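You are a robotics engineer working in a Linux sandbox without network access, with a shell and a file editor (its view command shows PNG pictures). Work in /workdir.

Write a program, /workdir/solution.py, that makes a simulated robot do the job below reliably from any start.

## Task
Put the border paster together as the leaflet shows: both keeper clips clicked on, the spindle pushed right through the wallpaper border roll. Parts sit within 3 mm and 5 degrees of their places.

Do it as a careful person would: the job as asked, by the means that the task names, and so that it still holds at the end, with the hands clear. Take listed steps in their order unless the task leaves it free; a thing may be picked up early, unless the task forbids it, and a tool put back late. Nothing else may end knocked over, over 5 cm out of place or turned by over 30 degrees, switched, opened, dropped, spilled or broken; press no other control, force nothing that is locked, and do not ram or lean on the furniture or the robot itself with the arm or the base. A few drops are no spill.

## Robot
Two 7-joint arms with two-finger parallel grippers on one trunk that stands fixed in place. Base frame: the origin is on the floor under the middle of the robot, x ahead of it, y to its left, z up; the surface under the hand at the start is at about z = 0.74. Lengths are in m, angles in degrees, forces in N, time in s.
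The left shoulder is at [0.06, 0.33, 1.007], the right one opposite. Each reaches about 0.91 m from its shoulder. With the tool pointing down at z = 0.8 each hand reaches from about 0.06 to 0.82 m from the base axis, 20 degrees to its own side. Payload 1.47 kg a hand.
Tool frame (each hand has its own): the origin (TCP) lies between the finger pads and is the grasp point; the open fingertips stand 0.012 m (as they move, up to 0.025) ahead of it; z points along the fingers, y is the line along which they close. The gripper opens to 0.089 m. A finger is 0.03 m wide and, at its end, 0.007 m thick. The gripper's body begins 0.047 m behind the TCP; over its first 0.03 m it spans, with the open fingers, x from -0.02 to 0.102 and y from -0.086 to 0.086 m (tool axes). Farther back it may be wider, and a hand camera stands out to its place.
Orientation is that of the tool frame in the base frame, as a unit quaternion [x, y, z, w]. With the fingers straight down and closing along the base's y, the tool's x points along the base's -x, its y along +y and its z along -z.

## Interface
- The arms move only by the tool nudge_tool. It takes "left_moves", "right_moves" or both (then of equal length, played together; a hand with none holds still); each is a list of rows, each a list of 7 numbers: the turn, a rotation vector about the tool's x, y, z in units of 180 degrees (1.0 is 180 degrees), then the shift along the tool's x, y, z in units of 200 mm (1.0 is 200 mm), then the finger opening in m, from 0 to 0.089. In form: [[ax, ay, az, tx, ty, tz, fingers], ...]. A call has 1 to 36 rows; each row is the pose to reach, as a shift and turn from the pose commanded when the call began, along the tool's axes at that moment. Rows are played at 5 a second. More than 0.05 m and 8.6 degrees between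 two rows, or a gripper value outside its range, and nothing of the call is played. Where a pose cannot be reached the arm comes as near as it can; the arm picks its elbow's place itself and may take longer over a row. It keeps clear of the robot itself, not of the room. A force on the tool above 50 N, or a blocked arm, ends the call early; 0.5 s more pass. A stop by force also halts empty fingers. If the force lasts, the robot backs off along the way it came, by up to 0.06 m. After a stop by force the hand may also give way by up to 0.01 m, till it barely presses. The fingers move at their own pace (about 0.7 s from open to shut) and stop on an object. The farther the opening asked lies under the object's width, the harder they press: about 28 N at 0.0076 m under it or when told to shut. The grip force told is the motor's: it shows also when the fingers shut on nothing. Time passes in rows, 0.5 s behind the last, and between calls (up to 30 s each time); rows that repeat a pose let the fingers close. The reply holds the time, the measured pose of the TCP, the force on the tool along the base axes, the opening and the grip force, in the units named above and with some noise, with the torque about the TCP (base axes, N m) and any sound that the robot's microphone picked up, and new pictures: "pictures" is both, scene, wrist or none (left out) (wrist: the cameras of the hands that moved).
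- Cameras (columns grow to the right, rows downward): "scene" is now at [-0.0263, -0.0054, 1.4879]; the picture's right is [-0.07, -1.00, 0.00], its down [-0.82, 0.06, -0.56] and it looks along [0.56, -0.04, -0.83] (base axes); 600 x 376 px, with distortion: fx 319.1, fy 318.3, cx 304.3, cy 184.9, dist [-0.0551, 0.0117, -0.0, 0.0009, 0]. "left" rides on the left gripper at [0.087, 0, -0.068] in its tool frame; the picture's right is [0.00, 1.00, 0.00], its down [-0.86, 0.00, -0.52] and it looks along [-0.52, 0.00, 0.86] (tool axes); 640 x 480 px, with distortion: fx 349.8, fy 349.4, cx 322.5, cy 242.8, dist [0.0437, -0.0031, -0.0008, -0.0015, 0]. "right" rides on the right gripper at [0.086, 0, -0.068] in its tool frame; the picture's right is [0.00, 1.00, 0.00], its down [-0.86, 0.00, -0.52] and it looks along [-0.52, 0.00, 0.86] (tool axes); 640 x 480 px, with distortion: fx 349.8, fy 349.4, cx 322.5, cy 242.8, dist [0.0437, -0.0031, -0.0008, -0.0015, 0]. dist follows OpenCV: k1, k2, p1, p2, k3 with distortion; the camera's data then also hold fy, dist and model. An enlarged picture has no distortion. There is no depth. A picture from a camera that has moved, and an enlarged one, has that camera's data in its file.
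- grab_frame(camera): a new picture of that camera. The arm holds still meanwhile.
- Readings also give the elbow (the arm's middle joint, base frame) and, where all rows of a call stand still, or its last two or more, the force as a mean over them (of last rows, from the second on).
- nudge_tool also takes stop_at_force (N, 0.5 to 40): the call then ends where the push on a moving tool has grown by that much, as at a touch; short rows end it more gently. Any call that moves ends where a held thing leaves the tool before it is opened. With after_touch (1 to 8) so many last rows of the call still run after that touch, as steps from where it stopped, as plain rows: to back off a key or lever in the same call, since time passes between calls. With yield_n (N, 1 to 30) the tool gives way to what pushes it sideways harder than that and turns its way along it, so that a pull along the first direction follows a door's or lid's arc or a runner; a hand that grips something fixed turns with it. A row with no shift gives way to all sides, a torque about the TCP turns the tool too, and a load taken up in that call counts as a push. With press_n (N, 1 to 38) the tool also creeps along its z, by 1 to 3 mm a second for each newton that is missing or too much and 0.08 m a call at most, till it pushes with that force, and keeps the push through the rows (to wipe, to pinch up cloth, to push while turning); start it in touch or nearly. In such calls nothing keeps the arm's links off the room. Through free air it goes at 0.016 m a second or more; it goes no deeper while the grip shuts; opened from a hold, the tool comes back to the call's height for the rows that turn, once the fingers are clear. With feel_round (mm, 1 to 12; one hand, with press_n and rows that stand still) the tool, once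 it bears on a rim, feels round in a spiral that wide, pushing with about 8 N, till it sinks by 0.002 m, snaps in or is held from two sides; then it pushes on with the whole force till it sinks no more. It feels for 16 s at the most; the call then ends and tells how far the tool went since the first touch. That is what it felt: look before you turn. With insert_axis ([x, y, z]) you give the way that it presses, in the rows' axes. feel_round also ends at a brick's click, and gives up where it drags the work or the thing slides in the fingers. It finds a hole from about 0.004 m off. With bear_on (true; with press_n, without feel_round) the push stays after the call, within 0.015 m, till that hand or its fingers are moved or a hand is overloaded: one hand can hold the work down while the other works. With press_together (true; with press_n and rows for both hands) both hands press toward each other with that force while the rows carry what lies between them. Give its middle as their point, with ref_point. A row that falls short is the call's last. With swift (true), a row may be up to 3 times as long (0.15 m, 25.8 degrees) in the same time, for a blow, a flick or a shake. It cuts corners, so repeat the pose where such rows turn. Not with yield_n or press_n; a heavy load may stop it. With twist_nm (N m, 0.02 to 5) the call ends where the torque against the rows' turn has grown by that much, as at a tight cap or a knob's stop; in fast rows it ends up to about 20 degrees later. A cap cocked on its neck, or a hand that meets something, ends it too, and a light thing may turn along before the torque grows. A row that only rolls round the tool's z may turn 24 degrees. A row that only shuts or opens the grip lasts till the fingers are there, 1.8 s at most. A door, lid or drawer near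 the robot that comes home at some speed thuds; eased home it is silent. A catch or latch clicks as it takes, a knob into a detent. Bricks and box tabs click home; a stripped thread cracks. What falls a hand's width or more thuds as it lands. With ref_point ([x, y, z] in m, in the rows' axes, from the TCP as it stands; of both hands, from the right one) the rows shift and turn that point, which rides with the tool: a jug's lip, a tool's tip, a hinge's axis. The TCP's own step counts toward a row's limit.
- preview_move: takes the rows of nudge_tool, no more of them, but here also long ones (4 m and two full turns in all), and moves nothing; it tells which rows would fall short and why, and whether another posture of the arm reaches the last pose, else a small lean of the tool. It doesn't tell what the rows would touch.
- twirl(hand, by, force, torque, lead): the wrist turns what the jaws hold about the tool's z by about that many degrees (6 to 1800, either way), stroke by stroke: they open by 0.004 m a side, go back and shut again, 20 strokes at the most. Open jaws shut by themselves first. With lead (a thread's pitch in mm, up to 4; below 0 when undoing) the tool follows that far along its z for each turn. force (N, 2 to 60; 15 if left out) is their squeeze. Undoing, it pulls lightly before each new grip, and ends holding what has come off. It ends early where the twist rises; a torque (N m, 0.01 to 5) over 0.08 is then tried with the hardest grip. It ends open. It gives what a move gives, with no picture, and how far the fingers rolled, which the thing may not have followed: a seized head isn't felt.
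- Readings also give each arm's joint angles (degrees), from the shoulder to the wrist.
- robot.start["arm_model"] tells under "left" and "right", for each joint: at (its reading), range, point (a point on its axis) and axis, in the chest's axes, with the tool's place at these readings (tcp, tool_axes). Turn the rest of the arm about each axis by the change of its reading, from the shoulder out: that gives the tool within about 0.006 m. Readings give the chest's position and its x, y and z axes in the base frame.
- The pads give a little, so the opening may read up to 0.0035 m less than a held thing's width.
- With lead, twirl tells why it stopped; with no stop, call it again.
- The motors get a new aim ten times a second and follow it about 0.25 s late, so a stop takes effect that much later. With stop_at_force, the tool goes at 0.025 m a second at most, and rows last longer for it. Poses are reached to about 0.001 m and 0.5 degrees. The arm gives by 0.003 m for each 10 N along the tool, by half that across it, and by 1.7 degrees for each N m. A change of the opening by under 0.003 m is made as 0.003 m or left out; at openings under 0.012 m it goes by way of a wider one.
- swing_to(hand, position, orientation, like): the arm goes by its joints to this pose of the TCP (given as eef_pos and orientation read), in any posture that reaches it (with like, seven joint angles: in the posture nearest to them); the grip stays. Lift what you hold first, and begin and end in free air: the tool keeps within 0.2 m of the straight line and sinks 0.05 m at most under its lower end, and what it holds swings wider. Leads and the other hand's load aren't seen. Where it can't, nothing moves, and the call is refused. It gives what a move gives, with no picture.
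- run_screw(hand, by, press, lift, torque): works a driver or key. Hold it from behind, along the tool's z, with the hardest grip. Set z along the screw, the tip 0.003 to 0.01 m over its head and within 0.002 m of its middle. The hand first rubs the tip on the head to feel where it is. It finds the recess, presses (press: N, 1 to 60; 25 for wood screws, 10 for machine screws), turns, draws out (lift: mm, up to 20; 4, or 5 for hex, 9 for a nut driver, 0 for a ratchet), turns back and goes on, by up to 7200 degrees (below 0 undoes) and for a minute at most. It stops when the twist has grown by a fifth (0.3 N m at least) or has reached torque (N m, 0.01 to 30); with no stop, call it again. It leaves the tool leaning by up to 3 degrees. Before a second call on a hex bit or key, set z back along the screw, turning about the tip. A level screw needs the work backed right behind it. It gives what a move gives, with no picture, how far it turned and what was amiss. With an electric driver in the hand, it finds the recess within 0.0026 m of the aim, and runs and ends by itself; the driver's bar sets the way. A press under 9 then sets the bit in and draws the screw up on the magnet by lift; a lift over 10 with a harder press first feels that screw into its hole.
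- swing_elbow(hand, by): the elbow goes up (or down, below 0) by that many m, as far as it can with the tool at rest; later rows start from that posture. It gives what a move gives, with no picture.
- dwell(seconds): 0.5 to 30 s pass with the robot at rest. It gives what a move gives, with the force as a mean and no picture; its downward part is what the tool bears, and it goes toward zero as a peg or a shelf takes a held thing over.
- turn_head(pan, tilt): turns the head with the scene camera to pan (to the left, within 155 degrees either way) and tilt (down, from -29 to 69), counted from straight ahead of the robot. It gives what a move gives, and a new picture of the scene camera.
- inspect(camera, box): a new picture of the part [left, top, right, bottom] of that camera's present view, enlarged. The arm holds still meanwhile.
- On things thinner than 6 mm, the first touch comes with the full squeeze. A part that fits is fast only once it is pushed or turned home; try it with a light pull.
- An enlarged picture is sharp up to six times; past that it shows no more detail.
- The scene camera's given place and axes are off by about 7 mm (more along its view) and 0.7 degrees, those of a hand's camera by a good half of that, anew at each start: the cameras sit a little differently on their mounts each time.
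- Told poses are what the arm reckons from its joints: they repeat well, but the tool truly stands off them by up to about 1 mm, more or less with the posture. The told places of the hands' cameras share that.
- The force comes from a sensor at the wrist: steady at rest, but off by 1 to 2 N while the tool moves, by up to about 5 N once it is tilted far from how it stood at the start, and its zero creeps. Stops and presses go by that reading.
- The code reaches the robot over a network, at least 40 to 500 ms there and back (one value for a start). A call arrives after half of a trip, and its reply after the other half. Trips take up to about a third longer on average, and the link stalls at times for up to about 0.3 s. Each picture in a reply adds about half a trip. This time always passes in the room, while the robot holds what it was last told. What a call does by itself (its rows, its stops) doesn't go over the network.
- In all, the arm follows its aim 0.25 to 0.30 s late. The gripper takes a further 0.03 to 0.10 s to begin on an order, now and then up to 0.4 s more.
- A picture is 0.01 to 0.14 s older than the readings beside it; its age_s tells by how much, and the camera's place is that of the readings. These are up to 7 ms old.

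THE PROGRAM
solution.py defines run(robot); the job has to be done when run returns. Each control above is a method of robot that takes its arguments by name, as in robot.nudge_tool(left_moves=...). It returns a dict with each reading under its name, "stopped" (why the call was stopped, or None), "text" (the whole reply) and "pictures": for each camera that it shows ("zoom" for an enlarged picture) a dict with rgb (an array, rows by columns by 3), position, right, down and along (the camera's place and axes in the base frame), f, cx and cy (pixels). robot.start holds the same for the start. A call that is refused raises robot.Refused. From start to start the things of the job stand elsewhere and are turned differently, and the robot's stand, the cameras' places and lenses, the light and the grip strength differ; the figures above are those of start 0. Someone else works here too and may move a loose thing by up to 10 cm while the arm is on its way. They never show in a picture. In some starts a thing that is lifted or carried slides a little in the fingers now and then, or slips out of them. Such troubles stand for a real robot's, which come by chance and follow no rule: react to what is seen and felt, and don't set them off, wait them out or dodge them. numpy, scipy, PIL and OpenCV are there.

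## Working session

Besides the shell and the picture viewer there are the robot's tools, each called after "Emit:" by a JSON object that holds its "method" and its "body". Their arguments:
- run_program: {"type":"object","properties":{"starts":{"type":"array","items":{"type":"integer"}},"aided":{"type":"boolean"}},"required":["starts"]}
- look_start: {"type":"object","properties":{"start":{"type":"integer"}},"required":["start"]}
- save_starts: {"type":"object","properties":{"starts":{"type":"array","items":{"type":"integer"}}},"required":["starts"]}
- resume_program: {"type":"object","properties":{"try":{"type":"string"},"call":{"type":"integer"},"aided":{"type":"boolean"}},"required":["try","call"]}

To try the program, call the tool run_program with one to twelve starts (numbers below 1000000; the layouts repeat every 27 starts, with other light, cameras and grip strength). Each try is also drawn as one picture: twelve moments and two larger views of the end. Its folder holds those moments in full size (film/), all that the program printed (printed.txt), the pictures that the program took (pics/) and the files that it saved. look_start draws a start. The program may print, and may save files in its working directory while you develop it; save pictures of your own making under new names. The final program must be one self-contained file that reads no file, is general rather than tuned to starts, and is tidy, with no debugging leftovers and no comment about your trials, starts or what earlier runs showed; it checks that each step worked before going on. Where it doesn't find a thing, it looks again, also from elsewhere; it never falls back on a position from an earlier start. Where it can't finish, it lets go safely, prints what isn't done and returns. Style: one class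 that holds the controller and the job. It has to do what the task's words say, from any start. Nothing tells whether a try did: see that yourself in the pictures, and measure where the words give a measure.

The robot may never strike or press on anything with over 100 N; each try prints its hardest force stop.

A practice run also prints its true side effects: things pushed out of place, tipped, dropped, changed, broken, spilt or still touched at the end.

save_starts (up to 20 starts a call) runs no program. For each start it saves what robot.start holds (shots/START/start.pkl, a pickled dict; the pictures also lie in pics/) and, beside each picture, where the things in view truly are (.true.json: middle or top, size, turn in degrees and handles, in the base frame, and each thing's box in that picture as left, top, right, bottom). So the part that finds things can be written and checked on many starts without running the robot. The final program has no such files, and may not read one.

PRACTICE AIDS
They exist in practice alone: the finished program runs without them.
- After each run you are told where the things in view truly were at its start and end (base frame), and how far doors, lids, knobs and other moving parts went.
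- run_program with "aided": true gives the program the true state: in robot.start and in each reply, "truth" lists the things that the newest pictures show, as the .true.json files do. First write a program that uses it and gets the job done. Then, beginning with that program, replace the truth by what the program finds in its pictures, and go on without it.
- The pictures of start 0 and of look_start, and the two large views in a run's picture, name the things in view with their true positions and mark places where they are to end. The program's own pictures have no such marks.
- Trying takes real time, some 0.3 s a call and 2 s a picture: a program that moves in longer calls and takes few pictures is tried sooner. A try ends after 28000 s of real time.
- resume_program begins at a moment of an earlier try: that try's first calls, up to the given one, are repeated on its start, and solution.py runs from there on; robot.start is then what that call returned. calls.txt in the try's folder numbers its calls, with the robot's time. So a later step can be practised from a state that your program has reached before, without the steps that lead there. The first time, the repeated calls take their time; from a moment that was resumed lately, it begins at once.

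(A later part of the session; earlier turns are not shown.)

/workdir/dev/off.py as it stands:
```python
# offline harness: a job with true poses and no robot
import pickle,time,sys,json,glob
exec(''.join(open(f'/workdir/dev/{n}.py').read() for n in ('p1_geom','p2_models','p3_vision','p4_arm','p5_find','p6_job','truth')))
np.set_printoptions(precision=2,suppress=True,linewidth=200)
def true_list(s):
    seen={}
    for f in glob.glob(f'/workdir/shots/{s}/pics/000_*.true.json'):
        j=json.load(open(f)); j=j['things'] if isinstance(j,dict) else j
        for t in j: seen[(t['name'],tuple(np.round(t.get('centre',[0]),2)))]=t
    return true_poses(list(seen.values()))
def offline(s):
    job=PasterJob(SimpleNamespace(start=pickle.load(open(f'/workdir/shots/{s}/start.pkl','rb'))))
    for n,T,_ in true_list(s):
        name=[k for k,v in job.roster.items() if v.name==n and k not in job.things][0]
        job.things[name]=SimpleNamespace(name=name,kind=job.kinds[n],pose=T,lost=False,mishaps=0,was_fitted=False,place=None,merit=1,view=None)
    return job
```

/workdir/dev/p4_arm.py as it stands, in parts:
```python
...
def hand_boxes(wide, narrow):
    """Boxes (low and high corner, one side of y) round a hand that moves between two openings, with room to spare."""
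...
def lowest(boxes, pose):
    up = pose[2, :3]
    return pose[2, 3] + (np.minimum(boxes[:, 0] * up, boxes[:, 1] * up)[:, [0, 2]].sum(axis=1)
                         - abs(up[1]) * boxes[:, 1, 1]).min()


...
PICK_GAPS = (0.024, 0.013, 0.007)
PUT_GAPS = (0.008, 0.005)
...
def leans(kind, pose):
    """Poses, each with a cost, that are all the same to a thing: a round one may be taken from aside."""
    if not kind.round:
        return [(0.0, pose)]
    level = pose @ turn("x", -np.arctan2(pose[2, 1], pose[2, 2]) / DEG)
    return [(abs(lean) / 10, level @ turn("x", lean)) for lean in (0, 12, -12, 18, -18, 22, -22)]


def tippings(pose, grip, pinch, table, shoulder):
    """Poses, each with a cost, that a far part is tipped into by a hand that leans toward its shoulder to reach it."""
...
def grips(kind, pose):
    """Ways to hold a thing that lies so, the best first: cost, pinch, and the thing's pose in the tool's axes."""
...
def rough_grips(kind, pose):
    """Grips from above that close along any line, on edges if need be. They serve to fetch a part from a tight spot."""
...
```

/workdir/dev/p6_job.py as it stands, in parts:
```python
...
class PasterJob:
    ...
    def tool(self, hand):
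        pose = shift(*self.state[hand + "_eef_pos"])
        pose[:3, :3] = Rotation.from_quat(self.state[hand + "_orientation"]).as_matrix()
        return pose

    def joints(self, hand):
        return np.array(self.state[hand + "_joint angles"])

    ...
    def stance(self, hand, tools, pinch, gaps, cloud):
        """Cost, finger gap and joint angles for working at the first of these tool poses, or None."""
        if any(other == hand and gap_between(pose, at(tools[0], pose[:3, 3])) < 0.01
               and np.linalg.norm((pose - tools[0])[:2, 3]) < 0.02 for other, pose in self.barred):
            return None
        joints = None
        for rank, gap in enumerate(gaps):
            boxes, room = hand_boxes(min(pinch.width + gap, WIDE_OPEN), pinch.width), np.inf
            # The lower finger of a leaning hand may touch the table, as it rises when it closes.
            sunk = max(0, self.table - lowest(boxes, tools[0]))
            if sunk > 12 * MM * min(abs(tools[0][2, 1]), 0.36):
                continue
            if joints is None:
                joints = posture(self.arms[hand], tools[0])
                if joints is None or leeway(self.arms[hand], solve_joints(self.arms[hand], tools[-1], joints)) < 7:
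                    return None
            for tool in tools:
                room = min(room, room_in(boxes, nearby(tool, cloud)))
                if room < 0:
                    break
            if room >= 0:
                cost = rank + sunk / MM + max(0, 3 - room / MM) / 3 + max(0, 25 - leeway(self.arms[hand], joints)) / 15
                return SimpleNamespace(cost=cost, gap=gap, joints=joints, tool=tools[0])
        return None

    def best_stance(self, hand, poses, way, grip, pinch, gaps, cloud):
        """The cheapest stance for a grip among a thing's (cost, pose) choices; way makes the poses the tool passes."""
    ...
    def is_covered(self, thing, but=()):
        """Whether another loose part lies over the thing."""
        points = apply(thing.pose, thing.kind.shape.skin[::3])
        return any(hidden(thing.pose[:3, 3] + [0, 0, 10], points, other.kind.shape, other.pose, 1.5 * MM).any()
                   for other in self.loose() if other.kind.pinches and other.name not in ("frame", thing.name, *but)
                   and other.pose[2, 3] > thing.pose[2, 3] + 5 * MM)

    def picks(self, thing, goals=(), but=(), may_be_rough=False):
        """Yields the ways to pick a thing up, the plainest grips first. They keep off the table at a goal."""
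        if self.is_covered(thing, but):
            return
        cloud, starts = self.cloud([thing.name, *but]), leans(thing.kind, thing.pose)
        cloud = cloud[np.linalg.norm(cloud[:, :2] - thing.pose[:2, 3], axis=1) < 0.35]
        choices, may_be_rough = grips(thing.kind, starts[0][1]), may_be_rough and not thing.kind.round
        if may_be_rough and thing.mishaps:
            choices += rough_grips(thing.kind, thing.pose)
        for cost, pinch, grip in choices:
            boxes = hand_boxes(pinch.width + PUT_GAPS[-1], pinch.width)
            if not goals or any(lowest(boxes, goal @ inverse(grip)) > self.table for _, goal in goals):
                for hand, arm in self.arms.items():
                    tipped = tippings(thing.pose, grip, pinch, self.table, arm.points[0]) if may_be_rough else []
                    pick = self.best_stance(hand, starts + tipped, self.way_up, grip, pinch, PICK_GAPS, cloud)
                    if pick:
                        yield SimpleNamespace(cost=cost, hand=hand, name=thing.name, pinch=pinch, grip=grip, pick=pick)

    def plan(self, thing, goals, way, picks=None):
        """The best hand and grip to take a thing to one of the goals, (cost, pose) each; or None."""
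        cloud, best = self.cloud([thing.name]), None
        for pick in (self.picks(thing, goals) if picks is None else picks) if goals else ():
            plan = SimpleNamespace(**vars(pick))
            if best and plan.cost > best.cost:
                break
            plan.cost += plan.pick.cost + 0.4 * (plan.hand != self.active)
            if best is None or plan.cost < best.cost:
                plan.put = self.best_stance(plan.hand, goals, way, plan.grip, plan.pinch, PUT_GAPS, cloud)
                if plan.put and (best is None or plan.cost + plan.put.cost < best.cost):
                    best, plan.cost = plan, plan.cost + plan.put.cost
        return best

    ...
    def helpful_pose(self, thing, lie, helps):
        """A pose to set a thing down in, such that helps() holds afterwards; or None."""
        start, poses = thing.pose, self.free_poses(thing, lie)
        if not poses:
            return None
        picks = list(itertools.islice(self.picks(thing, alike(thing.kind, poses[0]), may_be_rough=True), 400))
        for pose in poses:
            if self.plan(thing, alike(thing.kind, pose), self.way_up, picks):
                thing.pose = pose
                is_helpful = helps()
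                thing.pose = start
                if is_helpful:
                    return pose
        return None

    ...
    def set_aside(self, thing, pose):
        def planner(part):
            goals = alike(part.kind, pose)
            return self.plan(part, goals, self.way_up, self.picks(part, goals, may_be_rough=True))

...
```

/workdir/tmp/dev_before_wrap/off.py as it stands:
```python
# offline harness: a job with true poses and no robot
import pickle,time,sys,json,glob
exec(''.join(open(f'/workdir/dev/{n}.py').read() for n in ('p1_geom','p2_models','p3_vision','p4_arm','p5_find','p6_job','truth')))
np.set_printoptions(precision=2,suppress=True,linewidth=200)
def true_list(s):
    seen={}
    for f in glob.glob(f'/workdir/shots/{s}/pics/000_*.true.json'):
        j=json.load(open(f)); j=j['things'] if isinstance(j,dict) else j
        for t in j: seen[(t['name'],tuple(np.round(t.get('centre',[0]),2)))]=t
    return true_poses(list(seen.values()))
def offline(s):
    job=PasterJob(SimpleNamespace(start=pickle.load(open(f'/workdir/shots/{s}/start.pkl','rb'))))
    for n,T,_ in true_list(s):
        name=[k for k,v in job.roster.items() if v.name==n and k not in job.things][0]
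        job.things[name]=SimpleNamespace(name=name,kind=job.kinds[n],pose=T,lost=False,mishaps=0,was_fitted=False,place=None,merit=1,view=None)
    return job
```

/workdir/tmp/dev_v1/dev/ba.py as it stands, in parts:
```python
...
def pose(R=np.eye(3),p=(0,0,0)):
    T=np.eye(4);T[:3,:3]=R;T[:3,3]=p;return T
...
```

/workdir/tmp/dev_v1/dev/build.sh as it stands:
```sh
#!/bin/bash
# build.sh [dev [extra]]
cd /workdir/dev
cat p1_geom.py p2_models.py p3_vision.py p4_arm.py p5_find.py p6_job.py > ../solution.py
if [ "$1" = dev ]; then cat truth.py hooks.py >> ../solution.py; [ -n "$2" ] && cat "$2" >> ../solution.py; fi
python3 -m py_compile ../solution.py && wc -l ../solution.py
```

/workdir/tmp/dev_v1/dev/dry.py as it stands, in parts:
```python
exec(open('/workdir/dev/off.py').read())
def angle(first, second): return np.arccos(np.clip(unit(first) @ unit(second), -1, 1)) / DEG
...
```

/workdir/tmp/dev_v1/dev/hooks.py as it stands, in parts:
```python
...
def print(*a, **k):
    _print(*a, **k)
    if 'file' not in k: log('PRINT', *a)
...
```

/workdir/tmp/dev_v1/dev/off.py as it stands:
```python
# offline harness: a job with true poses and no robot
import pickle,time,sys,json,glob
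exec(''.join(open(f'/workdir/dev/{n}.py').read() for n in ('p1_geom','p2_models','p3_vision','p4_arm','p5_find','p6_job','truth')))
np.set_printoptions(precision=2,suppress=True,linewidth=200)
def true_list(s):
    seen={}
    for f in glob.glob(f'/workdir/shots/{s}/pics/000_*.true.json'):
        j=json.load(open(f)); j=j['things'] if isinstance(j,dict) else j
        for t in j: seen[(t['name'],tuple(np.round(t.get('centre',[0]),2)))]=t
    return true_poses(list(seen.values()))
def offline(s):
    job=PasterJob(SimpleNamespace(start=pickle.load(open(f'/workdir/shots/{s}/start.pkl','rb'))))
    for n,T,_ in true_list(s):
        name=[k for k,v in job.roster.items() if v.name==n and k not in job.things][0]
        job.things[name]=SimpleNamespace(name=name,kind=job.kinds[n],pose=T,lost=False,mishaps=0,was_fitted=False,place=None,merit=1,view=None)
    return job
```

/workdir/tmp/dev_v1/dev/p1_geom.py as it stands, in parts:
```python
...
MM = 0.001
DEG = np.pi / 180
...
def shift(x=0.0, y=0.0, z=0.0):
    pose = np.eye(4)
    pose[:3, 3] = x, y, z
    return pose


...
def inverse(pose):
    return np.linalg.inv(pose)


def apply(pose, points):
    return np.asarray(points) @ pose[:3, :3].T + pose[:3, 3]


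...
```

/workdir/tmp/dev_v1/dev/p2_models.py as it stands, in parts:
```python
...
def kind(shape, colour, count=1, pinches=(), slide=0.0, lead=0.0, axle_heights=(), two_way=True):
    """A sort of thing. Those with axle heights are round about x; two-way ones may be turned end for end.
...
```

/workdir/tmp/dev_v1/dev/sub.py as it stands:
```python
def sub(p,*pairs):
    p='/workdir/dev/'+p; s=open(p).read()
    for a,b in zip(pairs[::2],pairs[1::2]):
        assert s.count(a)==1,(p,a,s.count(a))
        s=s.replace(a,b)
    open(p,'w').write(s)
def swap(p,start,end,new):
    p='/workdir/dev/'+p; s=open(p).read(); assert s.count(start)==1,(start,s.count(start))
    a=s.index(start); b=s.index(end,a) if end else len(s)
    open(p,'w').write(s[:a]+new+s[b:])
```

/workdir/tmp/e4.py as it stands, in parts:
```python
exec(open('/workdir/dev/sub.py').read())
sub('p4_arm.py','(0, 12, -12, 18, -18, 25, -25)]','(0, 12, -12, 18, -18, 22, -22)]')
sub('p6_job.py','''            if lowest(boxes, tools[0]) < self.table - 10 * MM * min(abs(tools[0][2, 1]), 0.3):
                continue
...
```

```bash
cd /workdir && cat tmp/dry_a.txt | tail -2 | cut -c1-220; sed 's#/workdir/dev/#/workdir/tmp/dev_v1/#' dev/off.py > tmp/dev_v1/off.py; sed 's#/workdir/dev/#/workdir/tmp/dev_v1/#' dev/dry.py > tmp/dev_v1/dry.py; (python3 tmp/dev_v1/dry.py 6 11 > tmp/dry_a.txt &); python3 tmp/dev_v1/dry.py 14 12 1; sleep 25; cat tmp/dry_a.txt; grep -A3 "STEP rod" runs/025_start168/log.txt | cut -c1-150; grep -E "ASIDE|DRAG" runs/025_start168/log.txt
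```

```text
8 yaw-90  noleaflet trough:l0.4/0 spindle:r2.5/0 16s
9 yaw89  noleaflet trough:l0.4/0 DRAG(roll [-18, -23] 30) spindle:r2.5/0 17s
[714] STEP rod #322
[744]   took right cost 4.9 tilt 30 gaps 24/5 g 13.5 F 27.2 q [42, 68, 0, 47, 31, 50, -69]
[748]   at lift #330 held 0.95/144 slid [-0.1, 0.1, -0.9]
[748]    #332 stop stopped in row 4 (right hand): the held thing left the tool; the commanded pose is now the [-0.2, 0.8, 0.6]
--
[765] STEP rod #339
[805]   took right cost 4.9 tilt 30 gaps 24/5 g 13.5 F 27.6 q [42, 68, 0, 47, 31, 50, 112]
[808]   at lift #347 held 0.85/162 slid [-0.2, -0.7, 0.4]
[814]   #352 held 0.87/173 slid [-0.2, -0.5, 0.1] frame [-0.4, 0.8, 0.9, -0.0, 0.1, 0.1] off [-0.2, 0.9, 59.9, 0.0, 0.1, 0.1] lag [-0.1, -0.0, 0.0]
[635] ASIDE spindle #291 [525. 238. 772.] -86
[672] ASIDE rod #307 [594. 250. 772.] -86
[830] DRAG #361 [78. 60. 64.] [7.5, -12.9, 0.0, 0.0, 0.0, -15.0]Traceback (most recent call last):
  File "/workdir/tmp/dev_v1/dry.py", line 34, in <module>
    for a in sys.argv[1:]: dry(int(a))
                           ~~~^^^^^^^^
  File "/workdir/tmp/dev_v1/dry.py", line 28, in dry
    if job.advance(steps): steps,tries=steps[1:],0
       ^^^^^^^^^^^
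AttributeError: 'Dry' object has no attribute 'advance'
Traceback (most recent call last):
  File "/workdir/tmp/dev_v1/dry.py", line 34, in <module>
    for a in sys.argv[1:]: dry(int(a))
                           ~~~^^^^^^^^
  File "/workdir/tmp/dev_v1/dry.py", line 28, in dry
    if job.advance(steps): steps,tries=steps[1:],0
       ^^^^^^^^^^^
AttributeError: 'Dry' object has no attribute 'advance'
```

```bash
cd /workdir && cat > tmp/e5.py <<'EOF'
exec(open('/workdir/dev/sub.py').read())
swap('p6_job.py','    def picks(self','    def plan(self','''    def picks(self, thing, goals=(), but=(), is_fetch=False):
        """Yields the ways to pick a thing up, the plainest grips first. They keep off the table at a goal.

        A thing that is only fetched, to be gripped anew, may be taken by a less sure grip too.
        """
        if self.is_covered(thing, but):
            return
        cloud, starts = self.cloud([thing.name, *but]), leans(thing.kind, thing.pose)
        cloud = cloud[np.linalg.norm(cloud[:, :2] - thing.pose[:2, 3], axis=1) < 0.35]
        choices, may_be_rough = grips(thing.kind, starts[0][1]), is_fetch and not thing.kind.round
        if may_be_rough and thing.mishaps:
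            choices += rough_grips(thing.kind, thing.pose)
        for cost, pinch, grip in choices:
            boxes = hand_boxes(pinch.width + PUT_GAPS[-1], pinch.width)
            if not goals or any(lowest(boxes, goal @ inverse(grip)) > self.table for _, goal in goals):
                for hand, arm in self.arms.items():
                    tipped = tippings(thing.pose, grip, pinch, self.table, arm.points[0]) if may_be_rough else []
                    pick = self.best_stance(hand, starts + tipped, self.way_up, grip, pinch, PICK_GAPS, cloud)
                    if pick and (is_fetch or not pick.sunk):
                        yield SimpleNamespace(cost=cost, hand=hand, name=thing.name, pinch=pinch, grip=grip, pick=pick)

''')
sub('p6_job.py','poses[0]), may_be_rough=True), 400))','poses[0]), is_fetch=True), 400))','self.picks(part, goals, may_be_rough=True))','self.picks(part, goals, is_fetch=True))',
 'SimpleNamespace(cost=cost, gap=gap, joints=joints, tool=tools[0])','SimpleNamespace(cost=cost, gap=gap, sunk=sunk, joints=joints, tool=tools[0])')
EOF
python3 tmp/e5.py; grep -n "may_be_rough" dev/*.py | cut -c1-80; (python3 dev/dry.py 6 11 15 > tmp/dry_a.txt &); python3 dev/dry.py 24 14 12 1; sleep 15; cat tmp/dry_a.txt; sed -n '/    def stance/,/    def best_stance/p' dev/p6_job.py
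```

```text
dev/p6_job.py:492:        choices, may_be_rough = grips(thing.kind, starts[0][1]
dev/p6_job.py:493:        if may_be_rough and thing.mishaps:
dev/p6_job.py:499:                    tipped = tippings(thing.pose, grip, pinch,
24 yaw91  noleaflet trough:r2.8/15 DRAG(wiper [-48, -64] 0) ASIDE(wiper [-219, -43, 0]) wiper:r5.6/0 ASIDE(rod [-262, 168, 25]) DRAG(roll [13, -7] 15) spindle:l2.9/0 47s
14 yaw96  trough:l0.4/0 ASIDE(spindle [-185, -41, 0]) rod:l5.6/19 DRAG(roll [14, -6] 15) spindle:r2.5/0 32s
12 yaw78  trough:l0.4/0 DRAG(roll [-29, -32] 45) spindle:r3.7/12 22s
1 yaw-89  trough:l0.4/0 spindle:r3.7/12 18s
6 yaw-95 ['rest'] noleaflet trough:r1.6/15 wiper:r4.5/0 ASIDE(spindle [-193, -137, -25]) ASIDE(rod [-74, -45, -3]) rod:r4.5/15 DRAG(roll [-28, -9] -30) spindle:r3.2/0 74s
11 yaw-1  trough:r0.4/0 ASIDE(wiper [-113, -144, 0]) DRAG(roll [-12, -27] 30) spindle:l4.8/0 45s
    def stance(self, hand, tools, pinch, gaps, cloud):
        """Cost, finger gap and joint angles for working at the first of these tool poses, or None."""
        if any(other == hand and gap_between(pose, at(tools[0], pose[:3, 3])) < 0.01
               and np.linalg.norm((pose - tools[0])[:2, 3]) < 0.02 for other, pose in self.barred):
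            return None
        joints = None
        for rank, gap in enumerate(gaps):
            boxes, room = hand_boxes(min(pinch.width + gap, WIDE_OPEN), pinch.width), np.inf
            # The lower finger of a leaning hand may touch the table, as it rises when it closes.
            sunk = max(0, self.table - lowest(boxes, tools[0]))
            if sunk > 12 * MM * min(abs(tools[0][2, 1]), 0.36):
                continue
            if joints is None:
                joints = posture(self.arms[hand], tools[0])
                if joints is None or leeway(self.arms[hand], solve_joints(self.arms[hand], tools[-1], joints)) < 7:
                    return None
            for tool in tools:
                room = min(room, room_in(boxes, nearby(tool, cloud)))
                if room < 0:
                    break
            if room >= 0:
                cost = rank + sunk / MM + max(0, 3 - room / MM) / 3 + max(0, 25 - leeway(self.arms[hand], joints)) / 15
                return SimpleNamespace(cost=cost, gap=gap, sunk=sunk, joints=joints, tool=tools[0])
        return None

    def best_stance(self, hand, poses, way, grip, pinch, gaps, cloud):
```

```bash
cd /workdir && cat > tmp/e6.py <<'EOF'
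exec(open('/workdir/dev/sub.py').read())
sub('p6_job.py','''            # The lower finger of a leaning hand may touch the table, as it rises when it closes.
''','''            # At the narrowest gap the lower finger of a leaning hand may touch the table; it rises as it closes.
''','''if sunk > 12 * MM * min(abs(tools[0][2, 1]), 0.36):''','''if sunk > 12 * MM * min(abs(tools[0][2, 1]), 0.36) * (gap == gaps[-1]):''')
EOF
python3 tmp/e6.py; cat > tmp/b.py <<'EOF'
exec(open('/workdir/dev/off.py').read())
job=offline(24); job.worktop=ConvexHull(np.vstack([apply(t.pose,t.kind.shape.corners)[:,:2] for t in job.things.values()])).equations
for name in ('rod','wiper'):
    t=job.things[name]; p0=t.pose.copy()
    for dx in (0,0.004,0.008,0.012,0.016,0.02,0.03,0.04):
        t.pose=shift(x=dx)@p0
        ps=list(job.picks(t,is_fetch=True))
        b=min(ps,key=lambda p:p.cost+p.pick.cost,default=None)
        print(name,dx,len(ps),b and (b.hand,round(b.cost+b.pick.cost,1),'lean',round(np.arcsin(b.pick.tool[2,1])/DEG),'gap',b.pick.gap,'sunk',round(b.pick.sunk*1000,1),'elbow',round(b.pick.joints[3]),(inverse(b.grip)[:3,3]*1000).round(1)))
    t.pose=p0
EOF
python3 tmp/b.py; dev/build.sh dev
```

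```text
rod 0 21 ('left', np.float64(9.1), 'lean', -18, 'gap', 0.007, 'sunk', np.float64(2.7), 'elbow', 34, array([ 2.5,  0. , 25.2]))
rod 0.004 24 ('left', np.float64(9.9), 'lean', -22, 'gap', 0.007, 'sunk', np.float64(3.8), 'elbow', 46, array([ 2.5,  0. , 25.2]))
rod 0.008 25 ('left', np.float64(10.1), 'lean', -22, 'gap', 0.007, 'sunk', np.float64(3.8), 'elbow', 42, array([ 2.5,  0. , 25.2]))
rod 0.012 22 ('left', np.float64(10.4), 'lean', -22, 'gap', 0.007, 'sunk', np.float64(3.8), 'elbow', 38, array([ 2.5,  0. , 25.2]))
rod 0.016 18 ('left', np.float64(10.8), 'lean', -22, 'gap', 0.007, 'sunk', np.float64(3.8), 'elbow', 31, array([ 2.5,  0. , 25.2]))
rod 0.02 16 ('left', np.float64(12.2), 'lean', -22, 'gap', 0.007, 'sunk', np.float64(3.9), 'elbow', 28, array([ 4.8,  0. , 26.4]))
rod 0.03 4 ('left', np.float64(16.2), 'lean', -22, 'gap', 0.007, 'sunk', np.float64(3.8), 'elbow', 32, array([66.5,  0. , 25.2]))
rod 0.04 0 None
wiper 0 197 ('right', np.float64(5.3), 'lean', 12, 'gap', 0.024, 'sunk', 0, 'elbow', 46, array([-0. ,  0. , 21.7]))
wiper 0.004 190 ('right', np.float64(5.6), 'lean', -12, 'gap', 0.024, 'sunk', 0, 'elbow', 42, array([ 0. , -0. , 21.7]))
wiper 0.008 181 ('right', np.float64(5.9), 'lean', -12, 'gap', 0.024, 'sunk', 0, 'elbow', 37, array([ 0. , -0. , 21.7]))
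wiper 0.012 176 ('right', np.float64(6.4), 'lean', -12, 'gap', 0.024, 'sunk', 0, 'elbow', 29, array([ 0. , -0. , 21.7]))
wiper 0.016 161 ('right', np.float64(8.3), 'lean', 18, 'gap', 0.013, 'sunk', 0, 'elbow', 53, array([-0. ,  0. , 21.7]))
wiper 0.02 150 ('right', np.float64(8.3), 'lean', 18, 'gap', 0.013, 'sunk', 0, 'elbow', 50, array([-0. ,  0. , 21.7]))
wiper 0.03 121 ('right', np.float64(8.6), 'lean', -18, 'gap', 0.013, 'sunk', 0, 'elbow', 41, array([ 0. , -0. , 21.7]))
wiper 0.04 16 ('right', np.float64(10.6), 'lean', -18, 'gap', 0.013, 'sunk', 0, 'elbow', 28, array([ 2.5, -0. , 24.7]))
2391 ../solution.py
```

Emit:
{"method": "run_program", "body": {"starts": [24,132,159,186,195]}}

```text
start 24: the program ran to its end; ended at 776 s after 424 calls; force stops 0; side effects: none; picture: runs/032_start24/film.png
truly, at the start (base frame, m): paster frame middle [0.686, 0.009, 0.791], turned 91.0 degrees; paste trough middle [0.637, -0.224, 0.756], turned 179.0 degrees; white bearing block middle [0.521, -0.082, 0.752], turned -72.0 degrees; blue bearing block middle [0.507, 0.052, 0.757], turned 118.0 degrees; white bearing block middle [0.534, -0.165, 0.752], turned -52.0 degrees; blue bearing block middle [0.492, -0.006, 0.757], turned -151.0 degrees; ribbed paste roller middle [0.583, 0.287, 0.772], turned -109.0 degrees; press roller middle [0.65, 0.264, 0.772], turned -109.0 degrees; guide rod middle [0.845, 0.119, 0.747], turned 93.0 degrees; roll spindle middle [0.761, 0.218, 0.772], turned -109.0 degrees; wiper bar middle [0.827, -0.282, 0.75], turned -92.0 degrees; wallpaper border roll middle [0.799, -0.438, 0.766], turned 160.0 degrees; keeper clip middle [0.682, -0.384, 0.746], turned -15.0 degrees; keeper clip middle [0.652, -0.481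, 0.746], turned 44.0 degrees; roller rest middle [0.673, 0.256, 0.758], turned -109.0 degrees
truly, at the end (base frame, m): paster frame middle [0.659, -0.052, 0.791], turned 108.0 degrees; paste trough middle [0.693, -0.042, 0.764], turned 108.0 degrees; white bearing block middle [0.668, 0.032, 0.788], turned 108.0 degrees; blue bearing block middle [0.668, 0.032, 0.817], turned -72.0 degrees; ribbed paste roller middle [0.692, -0.043, 0.792], turned -73.0 degrees; press roller middle [0.692, -0.043, 0.826], turned -72.0 degrees; guide rod middle [0.644, -0.058, 0.8], turned 108.0 degrees; roll spindle middle [0.592, -0.067, 0.784], turned 108.0 degrees; wiper bar middle [0.738, -0.028, 0.796], turned -72.0 degrees; wallpaper border roll middle [0.594, -0.073, 0.785], turned 108.0 degrees; keeper clip middle [0.716, -0.116, 0.84], turned 108.0 degrees; keeper clip middle [0.668, 0.033, 0.84], turned 108.0 degrees; green mailer left front ear middle [0.515, -0.745, 0.741], turned to -0.0 degrees (shut 90.0, open 0.0); green mailer left inner wall middle [0.586, -0.676, 0.741], turned to -0.0 degrees (shut 90.0, open 0.0); green mailer left wall top middle [0.586, -0.705, 0.741], turned to -0.0 degrees (shut 90.0, open 0.0); green mailer left outer wall middle [0.586, -0.735, 0.741], turned to -0.0 degrees (shut 90.0, open 0.0)
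truly, parts that move: green mailer left front ear turns from 90 (shut) to 0 (open) degrees: -0 at the start, -0 to -0 on the way, -0 at the end; green mailer left inner wall turns from 90 (shut) to 0 (open) degrees: -0 at the start, -0 to -0 on the way, -0 at the end; green mailer left lid wing turns from 90 (shut) to 0 (open) degrees: 0 at the start, 0 to 0 on the way, 0 at the end; green mailer left wall top turns from 90 (shut) to 0 (open) degrees: -0 at the start, -0 to -0 on the way, -0 at the end; green mailer left outer wall turns from 90 (shut) to 0 (open) degrees: -0 at the start, -0 to -0 on the way, -0 at the end
The paster is put together.

start 132: the program ran to its end; ended at 876 s after 413 calls; force stops 0; side effects: none; picture: runs/032_start132/film.png
truly, at the start (base frame, m): paster frame middle [0.686, 0.009, 0.791], turned 91.0 degrees; paste trough middle [0.637, -0.224, 0.756], turned 179.0 degrees; white bearing block middle [0.521, -0.082, 0.752], turned -72.0 degrees; blue bearing block middle [0.507, 0.052, 0.757], turned 118.0 degrees; white bearing block middle [0.534, -0.165, 0.752], turned -52.0 degrees; blue bearing block middle [0.492, -0.006, 0.757], turned -151.0 degrees; ribbed paste roller middle [0.583, 0.287, 0.772], turned -109.0 degrees; press roller middle [0.65, 0.264, 0.772], turned -109.0 degrees; guide rod middle [0.845, 0.119, 0.747], turned 93.0 degrees; roll spindle middle [0.761, 0.218, 0.772], turned -109.0 degrees; wiper bar middle [0.827, -0.282, 0.75], turned -92.0 degrees; wallpaper border roll middle [0.799, -0.438, 0.766], turned 160.0 degrees; keeper clip middle [0.682, -0.384, 0.746], turned -15.0 degrees; keeper clip middle [0.652, -0.481, 0.746], turned 44.0 degrees; roller rest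 middle [0.673, 0.256, 0.758], turned -109.0 degrees
truly, at the end (base frame, m): paster frame middle [0.659, -0.051, 0.791], turned 107.0 degrees; paste trough middle [0.693, -0.041, 0.764], turned -73.0 degrees; blue bearing block middle [0.715, -0.116, 0.817], turned 107.0 degrees; white bearing block middle [0.67, 0.033, 0.788], turned 107.0 degrees; blue bearing block middle [0.67, 0.033, 0.817], turned -73.0 degrees; ribbed paste roller middle [0.693, -0.042, 0.792], turned -74.0 degrees; press roller middle [0.693, -0.042, 0.826], turned -73.0 degrees; guide rod middle [0.645, -0.057, 0.8], turned 107.0 degrees; roll spindle middle [0.592, -0.065, 0.784], turned 107.0 degrees; wiper bar middle [0.739, -0.028, 0.796], turned -73.0 degrees; wallpaper border roll middle [0.595, -0.07, 0.785], turned 107.0 degrees; keeper clip middle [0.715, -0.116, 0.84], turned 107.0 degrees; keeper clip middle [0.67, 0.034, 0.84], turned 107.0 degrees; green mailer left front ear middle [0.515, -0.745, 0.741], turned to -0.0 degrees (shut 90.0, open 0.0); green mailer left inner wall middle [0.586, -0.676, 0.741], turned to -0.0 degrees (shut 90.0, open 0.0); green mailer left wall top middle [0.586, -0.705, 0.741], turned to -0.0 degrees (shut 90.0, open 0.0)
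truly, parts that move: green mailer left front ear turns from 90 (shut) to 0 (open) degrees: -0 at the start, -0 to -0 on the way, -0 at the end; green mailer left inner wall turns from 90 (shut) to 0 (open) degrees: -0 at the start, -0 to -0 on the way, -0 at the end; green mailer left wall top turns from 90 (shut) to 0 (open) degrees: -0 at the start, -0 to -0 on the way, -0 at the end
The paster is put together.

start 159: the program ran to its end; ended at 770 s after 415 calls; force stops 0; side effects: none; picture: runs/032_start159/film.png
truly, at the start (base frame, m): paster frame middle [0.686, 0.009, 0.791], turned 91.0 degrees; paste trough middle [0.636, -0.225, 0.756], turned 179.0 degrees; white bearing block middle [0.521, -0.082, 0.752], turned -72.0 degrees; blue bearing block middle [0.507, 0.052, 0.757], turned 118.0 degrees; white bearing block middle [0.534, -0.165, 0.752], turned -52.0 degrees; blue bearing block middle [0.492, -0.006, 0.757], turned -151.0 degrees; ribbed paste roller middle [0.584, 0.286, 0.772], turned -109.0 degrees; press roller middle [0.65, 0.263, 0.772], turned -109.0 degrees; guide rod middle [0.845, 0.119, 0.747], turned 93.0 degrees; roll spindle middle [0.761, 0.218, 0.772], turned -109.0 degrees; wiper bar middle [0.827, -0.282, 0.75], turned -92.0 degrees; wallpaper border roll middle [0.799, -0.438, 0.766], turned 160.0 degrees; keeper clip middle [0.682, -0.384, 0.746], turned -15.0 degrees; keeper clip middle [0.652, -0.481, 0.746], turned 44.0 degrees; roller rest middle [0.673, 0.255, 0.758], turned -109.0 degrees
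truly, at the end (base frame, m): paster frame middle [0.66, -0.052, 0.791], turned 108.0 degrees; paste trough middle [0.694, -0.042, 0.764], turned -72.0 degrees; white bearing block middle [0.67, 0.033, 0.788], turned 108.0 degrees; blue bearing block middle [0.67, 0.033, 0.817], turned -72.0 degrees; ribbed paste roller middle [0.694, -0.042, 0.792], turned -73.0 degrees; press roller middle [0.693, -0.042, 0.826], turned -73.0 degrees; guide rod middle [0.645, -0.057, 0.8], turned 108.0 degrees; roll spindle middle [0.593, -0.066, 0.784], turned 108.0 degrees; wiper bar middle [0.739, -0.028, 0.796], turned -73.0 degrees; wallpaper border roll middle [0.595, -0.071, 0.785], turned 108.0 degrees; keeper clip middle [0.717, -0.115, 0.84], turned 108.0 degrees; keeper clip middle [0.67, 0.033, 0.84], turned 108.0 degrees; green mailer left front ear middle [0.515, -0.745, 0.741], turned to -0.0 degrees (shut 90.0, open 0.0); green mailer left inner wall middle [0.586, -0.676, 0.741], turned to -0.0 degrees (shut 90.0, open 0.0); green mailer left wall top middle [0.586, -0.705, 0.741], turned to -0.0 degrees (shut 90.0, open 0.0); green mailer left outer wall middle [0.586, -0.735, 0.741], turned to -0.0 degrees (shut 90.0, open 0.0)
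truly, parts that move: green mailer left front ear turns from 90 (shut) to 0 (open) degrees: -0 at the start, -0 to -0 on the way, -0 at the end; green mailer left inner wall turns from 90 (shut) to 0 (open) degrees: -0 at the start, -0 to -0 on the way, -0 at the end; green mailer left wall top turns from 90 (shut) to 0 (open) degrees: -0 at the start, -0 to -0 on the way, -0 at the end; green mailer left outer wall turns from 90 (shut) to 0 (open) degrees: -0 at the start, -0 to -0 on the way, -0 at the end
The paster is put together.

start 186: the program ran to its end; ended at 975 s after 434 calls; force stops 0; side effects: none; picture: runs/032_start186/film.png
truly, at the start (base frame, m): paster frame middle [0.686, 0.009, 0.791], turned 91.0 degrees; paste trough middle [0.637, -0.224, 0.756], turned 179.0 degrees; white bearing block middle [0.521, -0.082, 0.752], turned -72.0 degrees; blue bearing block middle [0.507, 0.052, 0.757], turned 118.0 degrees; white bearing block middle [0.534, -0.165, 0.752], turned -52.0 degrees; blue bearing block middle [0.492, -0.006, 0.757], turned -151.0 degrees; ribbed paste roller middle [0.583, 0.287, 0.772], turned -109.0 degrees; press roller middle [0.65, 0.264, 0.772], turned -109.0 degrees; guide rod middle [0.845, 0.119, 0.747], turned 93.0 degrees; roll spindle middle [0.761, 0.218, 0.772], turned -109.0 degrees; wiper bar middle [0.827, -0.282, 0.75], turned -92.0 degrees; wallpaper border roll middle [0.799, -0.438, 0.766], turned 160.0 degrees; keeper clip middle [0.682, -0.384, 0.746], turned -15.0 degrees; keeper clip middle [0.652, -0.481, 0.746], turned 44.0 degrees
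truly, at the end (base frame, m): paster frame middle [0.66, -0.052, 0.791], turned 106.0 degrees; paste trough middle [0.694, -0.043, 0.764], turned -74.0 degrees; white bearing block middle [0.715, -0.117, 0.788], turned -74.0 degrees; blue bearing block middle [0.715, -0.118, 0.817], turned 106.0 degrees; white bearing block middle [0.672, 0.032, 0.788], turned 106.0 degrees; blue bearing block middle [0.672, 0.032, 0.817], turned -74.0 degrees; ribbed paste roller middle [0.694, -0.042, 0.792], turned -74.0 degrees; press roller middle [0.693, -0.044, 0.826], turned -74.0 degrees; guide rod middle [0.645, -0.058, 0.8], turned 106.0 degrees; roll spindle middle [0.593, -0.065, 0.784], turned 106.0 degrees; wiper bar middle [0.74, -0.03, 0.796], turned -74.0 degrees; wallpaper border roll middle [0.595, -0.07, 0.785], turned 106.0 degrees; keeper clip middle [0.715, -0.117, 0.84], turned 106.0 degrees; keeper clip middle [0.672, 0.033, 0.84], turned 106.0 degrees; green mailer left front ear middle [0.515, -0.745, 0.741], turned to -0.0 degrees (shut 90.0, open 0.0); green mailer left inner wall middle [0.586, -0.676, 0.741], turned to -0.0 degrees (shut 90.0, open 0.0)
truly, parts that move: green mailer left front ear turns from 90 (shut) to 0 (open) degrees: -0 at the start, -0 to -0 on the way, -0 at the end; green mailer left inner wall turns from 90 (shut) to 0 (open) degrees: -0 at the start, -0 to -0 on the way, -0 at the end
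Setback: the fingers missed the blue block 1.
The paster is put together.

start 195: the program ran to its end; ended at 811 s after 414 calls; force stops 0; side effects: none; picture: runs/032_start195/film.png
truly, at the start (base frame, m): paster frame middle [0.732, -0.006, 0.791], turned -95.0 degrees; paste trough middle [0.702, -0.23, 0.756], turned -90.0 degrees; white bearing block middle [0.614, -0.375, 0.752], turned -80.0 degrees; blue bearing block middle [0.495, -0.03, 0.757], turned -15.0 degrees; white bearing block middle [0.562, -0.066, 0.752], turned 53.0 degrees; blue bearing block middle [0.827, -0.251, 0.757], turned -77.0 degrees; ribbed paste roller middle [0.525, 0.245, 0.772], turned -86.0 degrees; press roller middle [0.595, 0.25, 0.772], turned -86.0 degrees; guide rod middle [0.686, 0.279, 0.753], turned -1.0 degrees; roll spindle middle [0.715, 0.251, 0.772], turned -86.0 degrees; wiper bar middle [0.763, -0.231, 0.75], turned -92.0 degrees; wallpaper border roll middle [0.743, -0.423, 0.766], turned -50.0 degrees; keeper clip middle [0.591, -0.24, 0.746], turned -41.0 degrees; keeper clip middle [0.528, -0.331, 0.746], turned -116.0 degrees; roller rest middle [0.62, 0.252, 0.758], turned -86.0 degrees
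truly, at the end (base frame, m): paster frame middle [0.719, -0.014, 0.791], turned -108.0 degrees; paste trough middle [0.685, -0.004, 0.764], turned 72.0 degrees; blue bearing block middle [0.71, 0.07, 0.817], turned -108.0 degrees; ribbed paste roller middle [0.685, -0.004, 0.792], turned -108.0 degrees; press roller middle [0.686, -0.004, 0.826], turned -108.0 degrees; guide rod middle [0.734, -0.02, 0.8], turned -108.0 degrees; roll spindle middle [0.781, -0.042, 0.784], turned -108.0 degrees; wiper bar middle [0.639, 0.011, 0.796], turned 72.0 degrees; wallpaper border roll middle [0.784, -0.035, 0.785], turned 72.0 degrees; keeper clip middle [0.661, -0.077, 0.84], turned -108.0 degrees; keeper clip middle [0.71, 0.071, 0.84], turned -108.0 degrees; green mailer left front ear middle [0.515, -0.745, 0.741], turned to -0.0 degrees (shut 90.0, open 0.0); green mailer left inner wall middle [0.586, -0.676, 0.741], turned to -0.0 degrees (shut 90.0, open 0.0); green mailer left wall top middle [0.586, -0.705, 0.741], turned to -0.0 degrees (shut 90.0, open 0.0); green mailer left outer wall middle [0.586, -0.735, 0.741], turned to -0.0 degrees (shut 90.0, open 0.0); yellow tester pot middle [0.645, -0.56, 0.755], turned -60.0 degrees
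truly, parts that move: green mailer left front ear turns from 90 (shut) to 0 (open) degrees: -0 at the start, -0 to -0 on the way, -0 at the end; green mailer left inner wall turns from 90 (shut) to 0 (open) degrees: -0 at the start, -0 to -0 on the way, -0 at the end; green mailer left wall top turns from 90 (shut) to 0 (open) degrees: -0 at the start, -0 to -0 on the way, -0 at the end; green mailer left outer wall turns from 90 (shut) to 0 (open) degrees: -0 at the start, -0 to -0 on the way, -0 at the end
Setback: the fingers missed the white block 2.
Setback: the clip 1 slipped out of the fingers.
The paster is put together.
```

```bash
cd /workdir; for r in 24 132 159 186; do echo "== $r"; awk '/ASIDE/{p=1} /STEP roll/{p=0} p' runs/032_start$r/log.txt | grep -v "dragplay\|DRAG\|dragged\|gaps 13/0\| off \[" | cut -c1-130 | head -16; done; echo; for r in 032_start186 032_start195 031_start105; do echo "== $r"; grep -B4 -A9 "fingers missed" runs/$r/log.txt | cut -c1-150; done
```

```text
== 24
[518] ASIDE wiper #280 [ 605. -303.  750.] 80
[541]   took right cost 5.3 tilt 12 gaps 24/8 g 14.5 F 28.1 q [4, 68, 0, 46, -1, 54, 96]
[543]   at lift #288 held 0.61/335 slid [-0.0, 0.5, 0.4]
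[549]    #292 feel 4 stop short 4.6 [-0.6, -0.6, 0.1]
[553] STEP wiper #296
[565]   took right cost 4.3 tilt 0 gaps 24/5 g 14.1 F 28.1 q [1, 29, 0, 112, 0, 39, 101]
[568]   at lift #303 held 0.95/305 slid [0.0, -0.4, 0.0]
[582]   #316 fitted 0.88/347 [0.1, -0.1, 0.2, -1.3, -0.1, 0.0] true 
[582] ASIDE rod #316 [584. 287. 771.] -109
[605]   took left cost 9.6 tilt 23 gaps 7/8 g 13.2 F 27.9 q [13, 77, 0, 34, 13, 49, -84]
[607]   at lift #324 held 0.93/156 slid [0.7, 0.2, -1.1]
[618]    #330 feel 4 stop short 3.1 [-1.1, 0.3, -0.5]
[621] STEP rod #334
[631]   took left cost 0.1 tilt 0 gaps 24/8 g 13.7 F 27.8 q [5, 25, 0, 116, 0, 40, 76]
[633]   at lift #341 held 0.95/180 slid [-0.4, -0.1, -0.9]
[652]   #355 fitted 0.88/192 [0.3, 1.1, -0.2, -0.2, 0.9, -0.1] true 
== 132
[569] ASIDE wiper #266 [ 604. -302.  750.] 79
[593]   took right cost 5.3 tilt 12 gaps 24/8 g 14.4 F 28.3 q [4, 68, 0, 46, -1, 54, 96]
[596]   at lift #274 held 0.58/312 slid [-0.5, 1.1, 0.4]
[603]    #278 feel 4 stop short 3.3 [0.0, 0.1, 0.7]
[607] STEP wiper #282
[622]   took right cost 4.3 tilt 0 gaps 24/5 g 14.1 F 28.4 q [1, 30, 0, 111, 0, 39, 102]
[625]   at lift #289 held 0.93/292 slid [-0.1, 0.0, -0.4]
[643]   #302 fitted 0.80/350 [-0.3, 0.1, -0.1, -0.5, -0.1, 0.1] true 
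[643] ASIDE rod #302 [583. 286. 772.] -109
[666]   took left cost 9.0 tilt 23 gaps 7/8 g 13.1 F 28.3 q [13, 75, 0, 37, 13, 47, 97]
[669]    #311 feel 10 ran short 3.4 [-0.1, 0.4, -1.3]
[669]   at lift #310 held 0.90/197 slid [-0.7, 0.0, -0.1]
[671]    REFUSED swing_to it found no way there; nothing moved left [0.75 0.21 0.89] [11. 42.  0. 72. -4. 55.  7.] from [ 13.  70.
[673]    REFUSED swing_to it found no way there; nothing moved left [0.73 0.21 0.92] [11. 35.  1. 79. -3. 55.  6.] from [13. 58. -
[675]    REFUSED swing_to it found no way there; nothing moved left [0.73 0.21 0.95] [10. 35.  1. 74. -3. 60.  6.] from [ 13.  59.
[690]    #320 feel 4 stop short 3.6 [-0.1, 0.4, 0.7]
== 159
[508] ASIDE wiper #274 [ 605. -305.  750.] 79
[532]   took right cost 5.3 tilt 12 gaps 24/8 g 14.5 F 27.8 q [4, 68, 0, 46, -1, 54, 96]
[534]   at lift #282 held 0.63/332 slid [0.0, 0.7, -0.1]
[541]    #286 feel 4 stop short 3.8 [-0.4, -0.3, 0.6]
[544] STEP wiper #290
[557]   took right cost 4.3 tilt 0 gaps 24/5 g 14.0 F 28.1 q [1, 30, 0, 111, 0, 39, 102]
[559]   at lift #297 held 0.94/322 slid [0.2, 0.0, -0.1]
[570]    #305 feel 6 ran short 2.8 [-1.3, -0.9, 3.5]
[574]   #310 fitted 0.79/348 [0.1, -0.2, 0.0, -0.7, -0.0, -0.1] true 
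[574] ASIDE rod #310 [584. 286. 772.] -109
[597]   took left cost 9.4 tilt 23 gaps 7/8 g 13.2 F 27.9 q [13, 77, 0, 34, 13, 48, 97]
[600]   at lift #318 held 0.86/183 slid [0.2, -0.3, -0.2]
[612]    #325 feel 4 stop short 3.1 [-1.3, 0.2, -0.4]
[615] STEP rod #329
[628]   took left cost 0.1 tilt 0 gaps 24/8 g 13.5 F 28.2 q [5, 24, 0, 116, 0, 40, 76]
[630]   at lift #336 held 0.95/186 slid [0.7, -0.0, 0.0]
== 186
[663] ASIDE wiper #294 [ 605. -304.  750.] 79
[688]   took right cost 5.3 tilt 12 gaps 24/8 g 14.0 F 23.3 q [4, 68, 0, 46, -1, 54, 96]
[691]   at lift #302 held 0.63/303 slid [-0.1, 0.9, -0.4]
[698]    #306 feel 4 stop short 3.9 [0.6, 0.4, 0.3]
[703] STEP wiper #310
[719]   took right cost 4.3 tilt 0 gaps 24/5 g 14.0 F 22.7 q [1, 30, 0, 111, 0, 39, 102]
[722]   at lift #317 held 0.99/280 slid [0.0, -0.1, -0.3]
[741]   #330 fitted 0.91/351 [-0.4, -0.2, 0.2, -0.5, 0.0, 0.0] true 
[741] ASIDE rod #330 [583. 287. 772.] -109
[767]   took left cost 9.6 tilt 23 gaps 7/8 g 13.1 F 23.1 q [13, 78, 0, 31, 13, 50, -83]
[770]   at lift #338 held 0.92/159 slid [0.6, 0.1, -0.7]
[782]    #344 feel 4 stop short 2.7 [-1.3, 0.2, 0.5]
[787] STEP rod #348
[800]   took left cost 0.1 tilt 0 gaps 24/8 g 13.6 F 23.4 q [5, 25, 0, 116, 0, 40, 76]
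[803]   at lift #355 held 0.92/185 slid [-0.3, -0.2, -0.4]
[827]   #369 fitted 0.84/197 [0.4, 0.9, 0.2, -0.1, -0.4, -0.1] true 

== 032_start186
[332]   #135 held 0.93/182 slid [0.3, -0.2, 0.0] off [0.2, -0.5, -0.4, -0.4, 0.1, 0.1] lag [0.7, 0.1, 0.9]
[337]   #139 fitted 0.95/296 [0.1, -0.3, 0.0, -0.1, -0.2, 0.3] true 
[337] STEP blue block 1 #139
[356]    #146 CLOSED at 6.9 for 18.7..18.7 0.0 [0.1, 0.1, -0.5]
[360] PRINT Setback: the fingers missed the blue block 1.
[360] SEARCH frame #148
[364] SEARCH blue block 1 #151
[383]   #158 TUMBLED blue block [0.514, -0.063, 0.757] yaw -143 tilt 1 slope -0.01 0.74/1232 true [] 5s
[383] STEP blue block 1 #158
[404]   took left cost 0.9 tilt 0 gaps 24/8 g 18.9 F 23.1 q [41, 38, 0, 95, 0, 47, -12]
[407]   at lift #165 held 0.90/286 slid [-0.7, 0.6, 0.6]
[411]   #169 held 0.97/288 slid [-0.4, 0.3, 0.3] frame [1.2, -0.3, 0.6, 0.0, -0.0, 0.1] off [1.0, 0.3, 54.1, 0.2, -0.2, 0.0] lag [0.5, -0.8, 0.1]
[418]   #172 held 0.95/185 slid [0.0, -0.0, -0.0] off [-0.0, 0.3, -0.2, 0.2, -0.2, 0.0] lag [-0.4, 0.0, 1.0]
[424]   #176 fitted 0.96/287 [0.1, 0.8, 0.3, 0.1, -0.3, -0.2] true 
== 032_start195
[155]   #70 held 0.97/49 slid [0.1, -0.1, 0.0] off [-0.4, -0.4, -0.5, -0.3, 0.3, -0.1] lag [-0.1, -0.1, 1.3]
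[159]   #74 fitted 0.83/140 [-0.4, -0.5, 0.1, 0.1, 0.2, -0.0] true 
[159] STEP white block 2 #74
[173]    #82 CLOSED at 6.0 for 18.7..18.7 0.0 [0.0, 0.2, 0.5]
[176] PRINT Setback: the fingers missed the white block 2.
[176] SEARCH frame #84
[181] SEARCH white block 2 #87
[195]   #94 TUMBLED white block [0.608, -0.294, 0.752] yaw -85 tilt 0 slope 0.00 0.78/1150 true [] 5s
[195] STEP white block 2 #94
[212]   took right cost 0.4 tilt 0 gaps 24/8 g 18.8 F 27.5 q [4, 30, 0, 110, 0, 40, -1]
[214]   at lift #101 held 1.00/246 slid [0.1, 0.3, 0.6]
[217]   #105 held 0.99/246 slid [0.3, 3.5, 0.3] off [-0.4, 0.5, 74.9, 0.4, -0.1, 0.1] lag [-0.0, 0.4, -0.7]
[224]   #108 held 1.00/48 slid [0.0, -0.0, 0.2] off [-0.0, 0.6, -0.0, 0.2, -0.1, 0.1] lag [-0.4, 0.5, 1.6]
[228]   #112 fitted 0.93/154 [-0.1, 0.7, 0.4, 0.1, 0.2, 0.0] true 
== 031_start105
[400]    #212 eased [3.0, 0.9, 3.1]
[403]   #216 fitted 0.90/204 [0.1, -0.4, 0.7, 0.0, 0.2, -0.1] true 
[403] STEP clip 2 #216
[417]    #222 CLOSED at 6.8 for 17.8..17.8 0.2 [0.3, 1.5, 0.0]
[420] PRINT Setback: the fingers missed the clip 2.
[420] SEARCH frame #224
[424]   #227 observe frame  moved spindle5
[424] SEARCH clip 2 #227
[440]   #234 TUMBLED clip [0.762, -0.354, 0.747] yaw 178 tilt 1 slope -0.02 0.82/809 true [] 4s
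[440] STEP clip 2 #234
[474]   took right cost 4.0 tilt 30 gaps 24/8 g 18.0 F 27.2 q [-12, 70, 0, 42, 31, 76, -109]
[476]   at lift #248 held 0.84/156 slid [0.4, 0.2, 0.1]
[484]   #253 held 0.91/157 slid [-0.6, -0.1, 1.6] off [-0.7, -0.5, 21.3, -1.7, -0.0, -0.1] lag [-0.3, -0.6, 0.1]
[500]    #265 heard: snap
```

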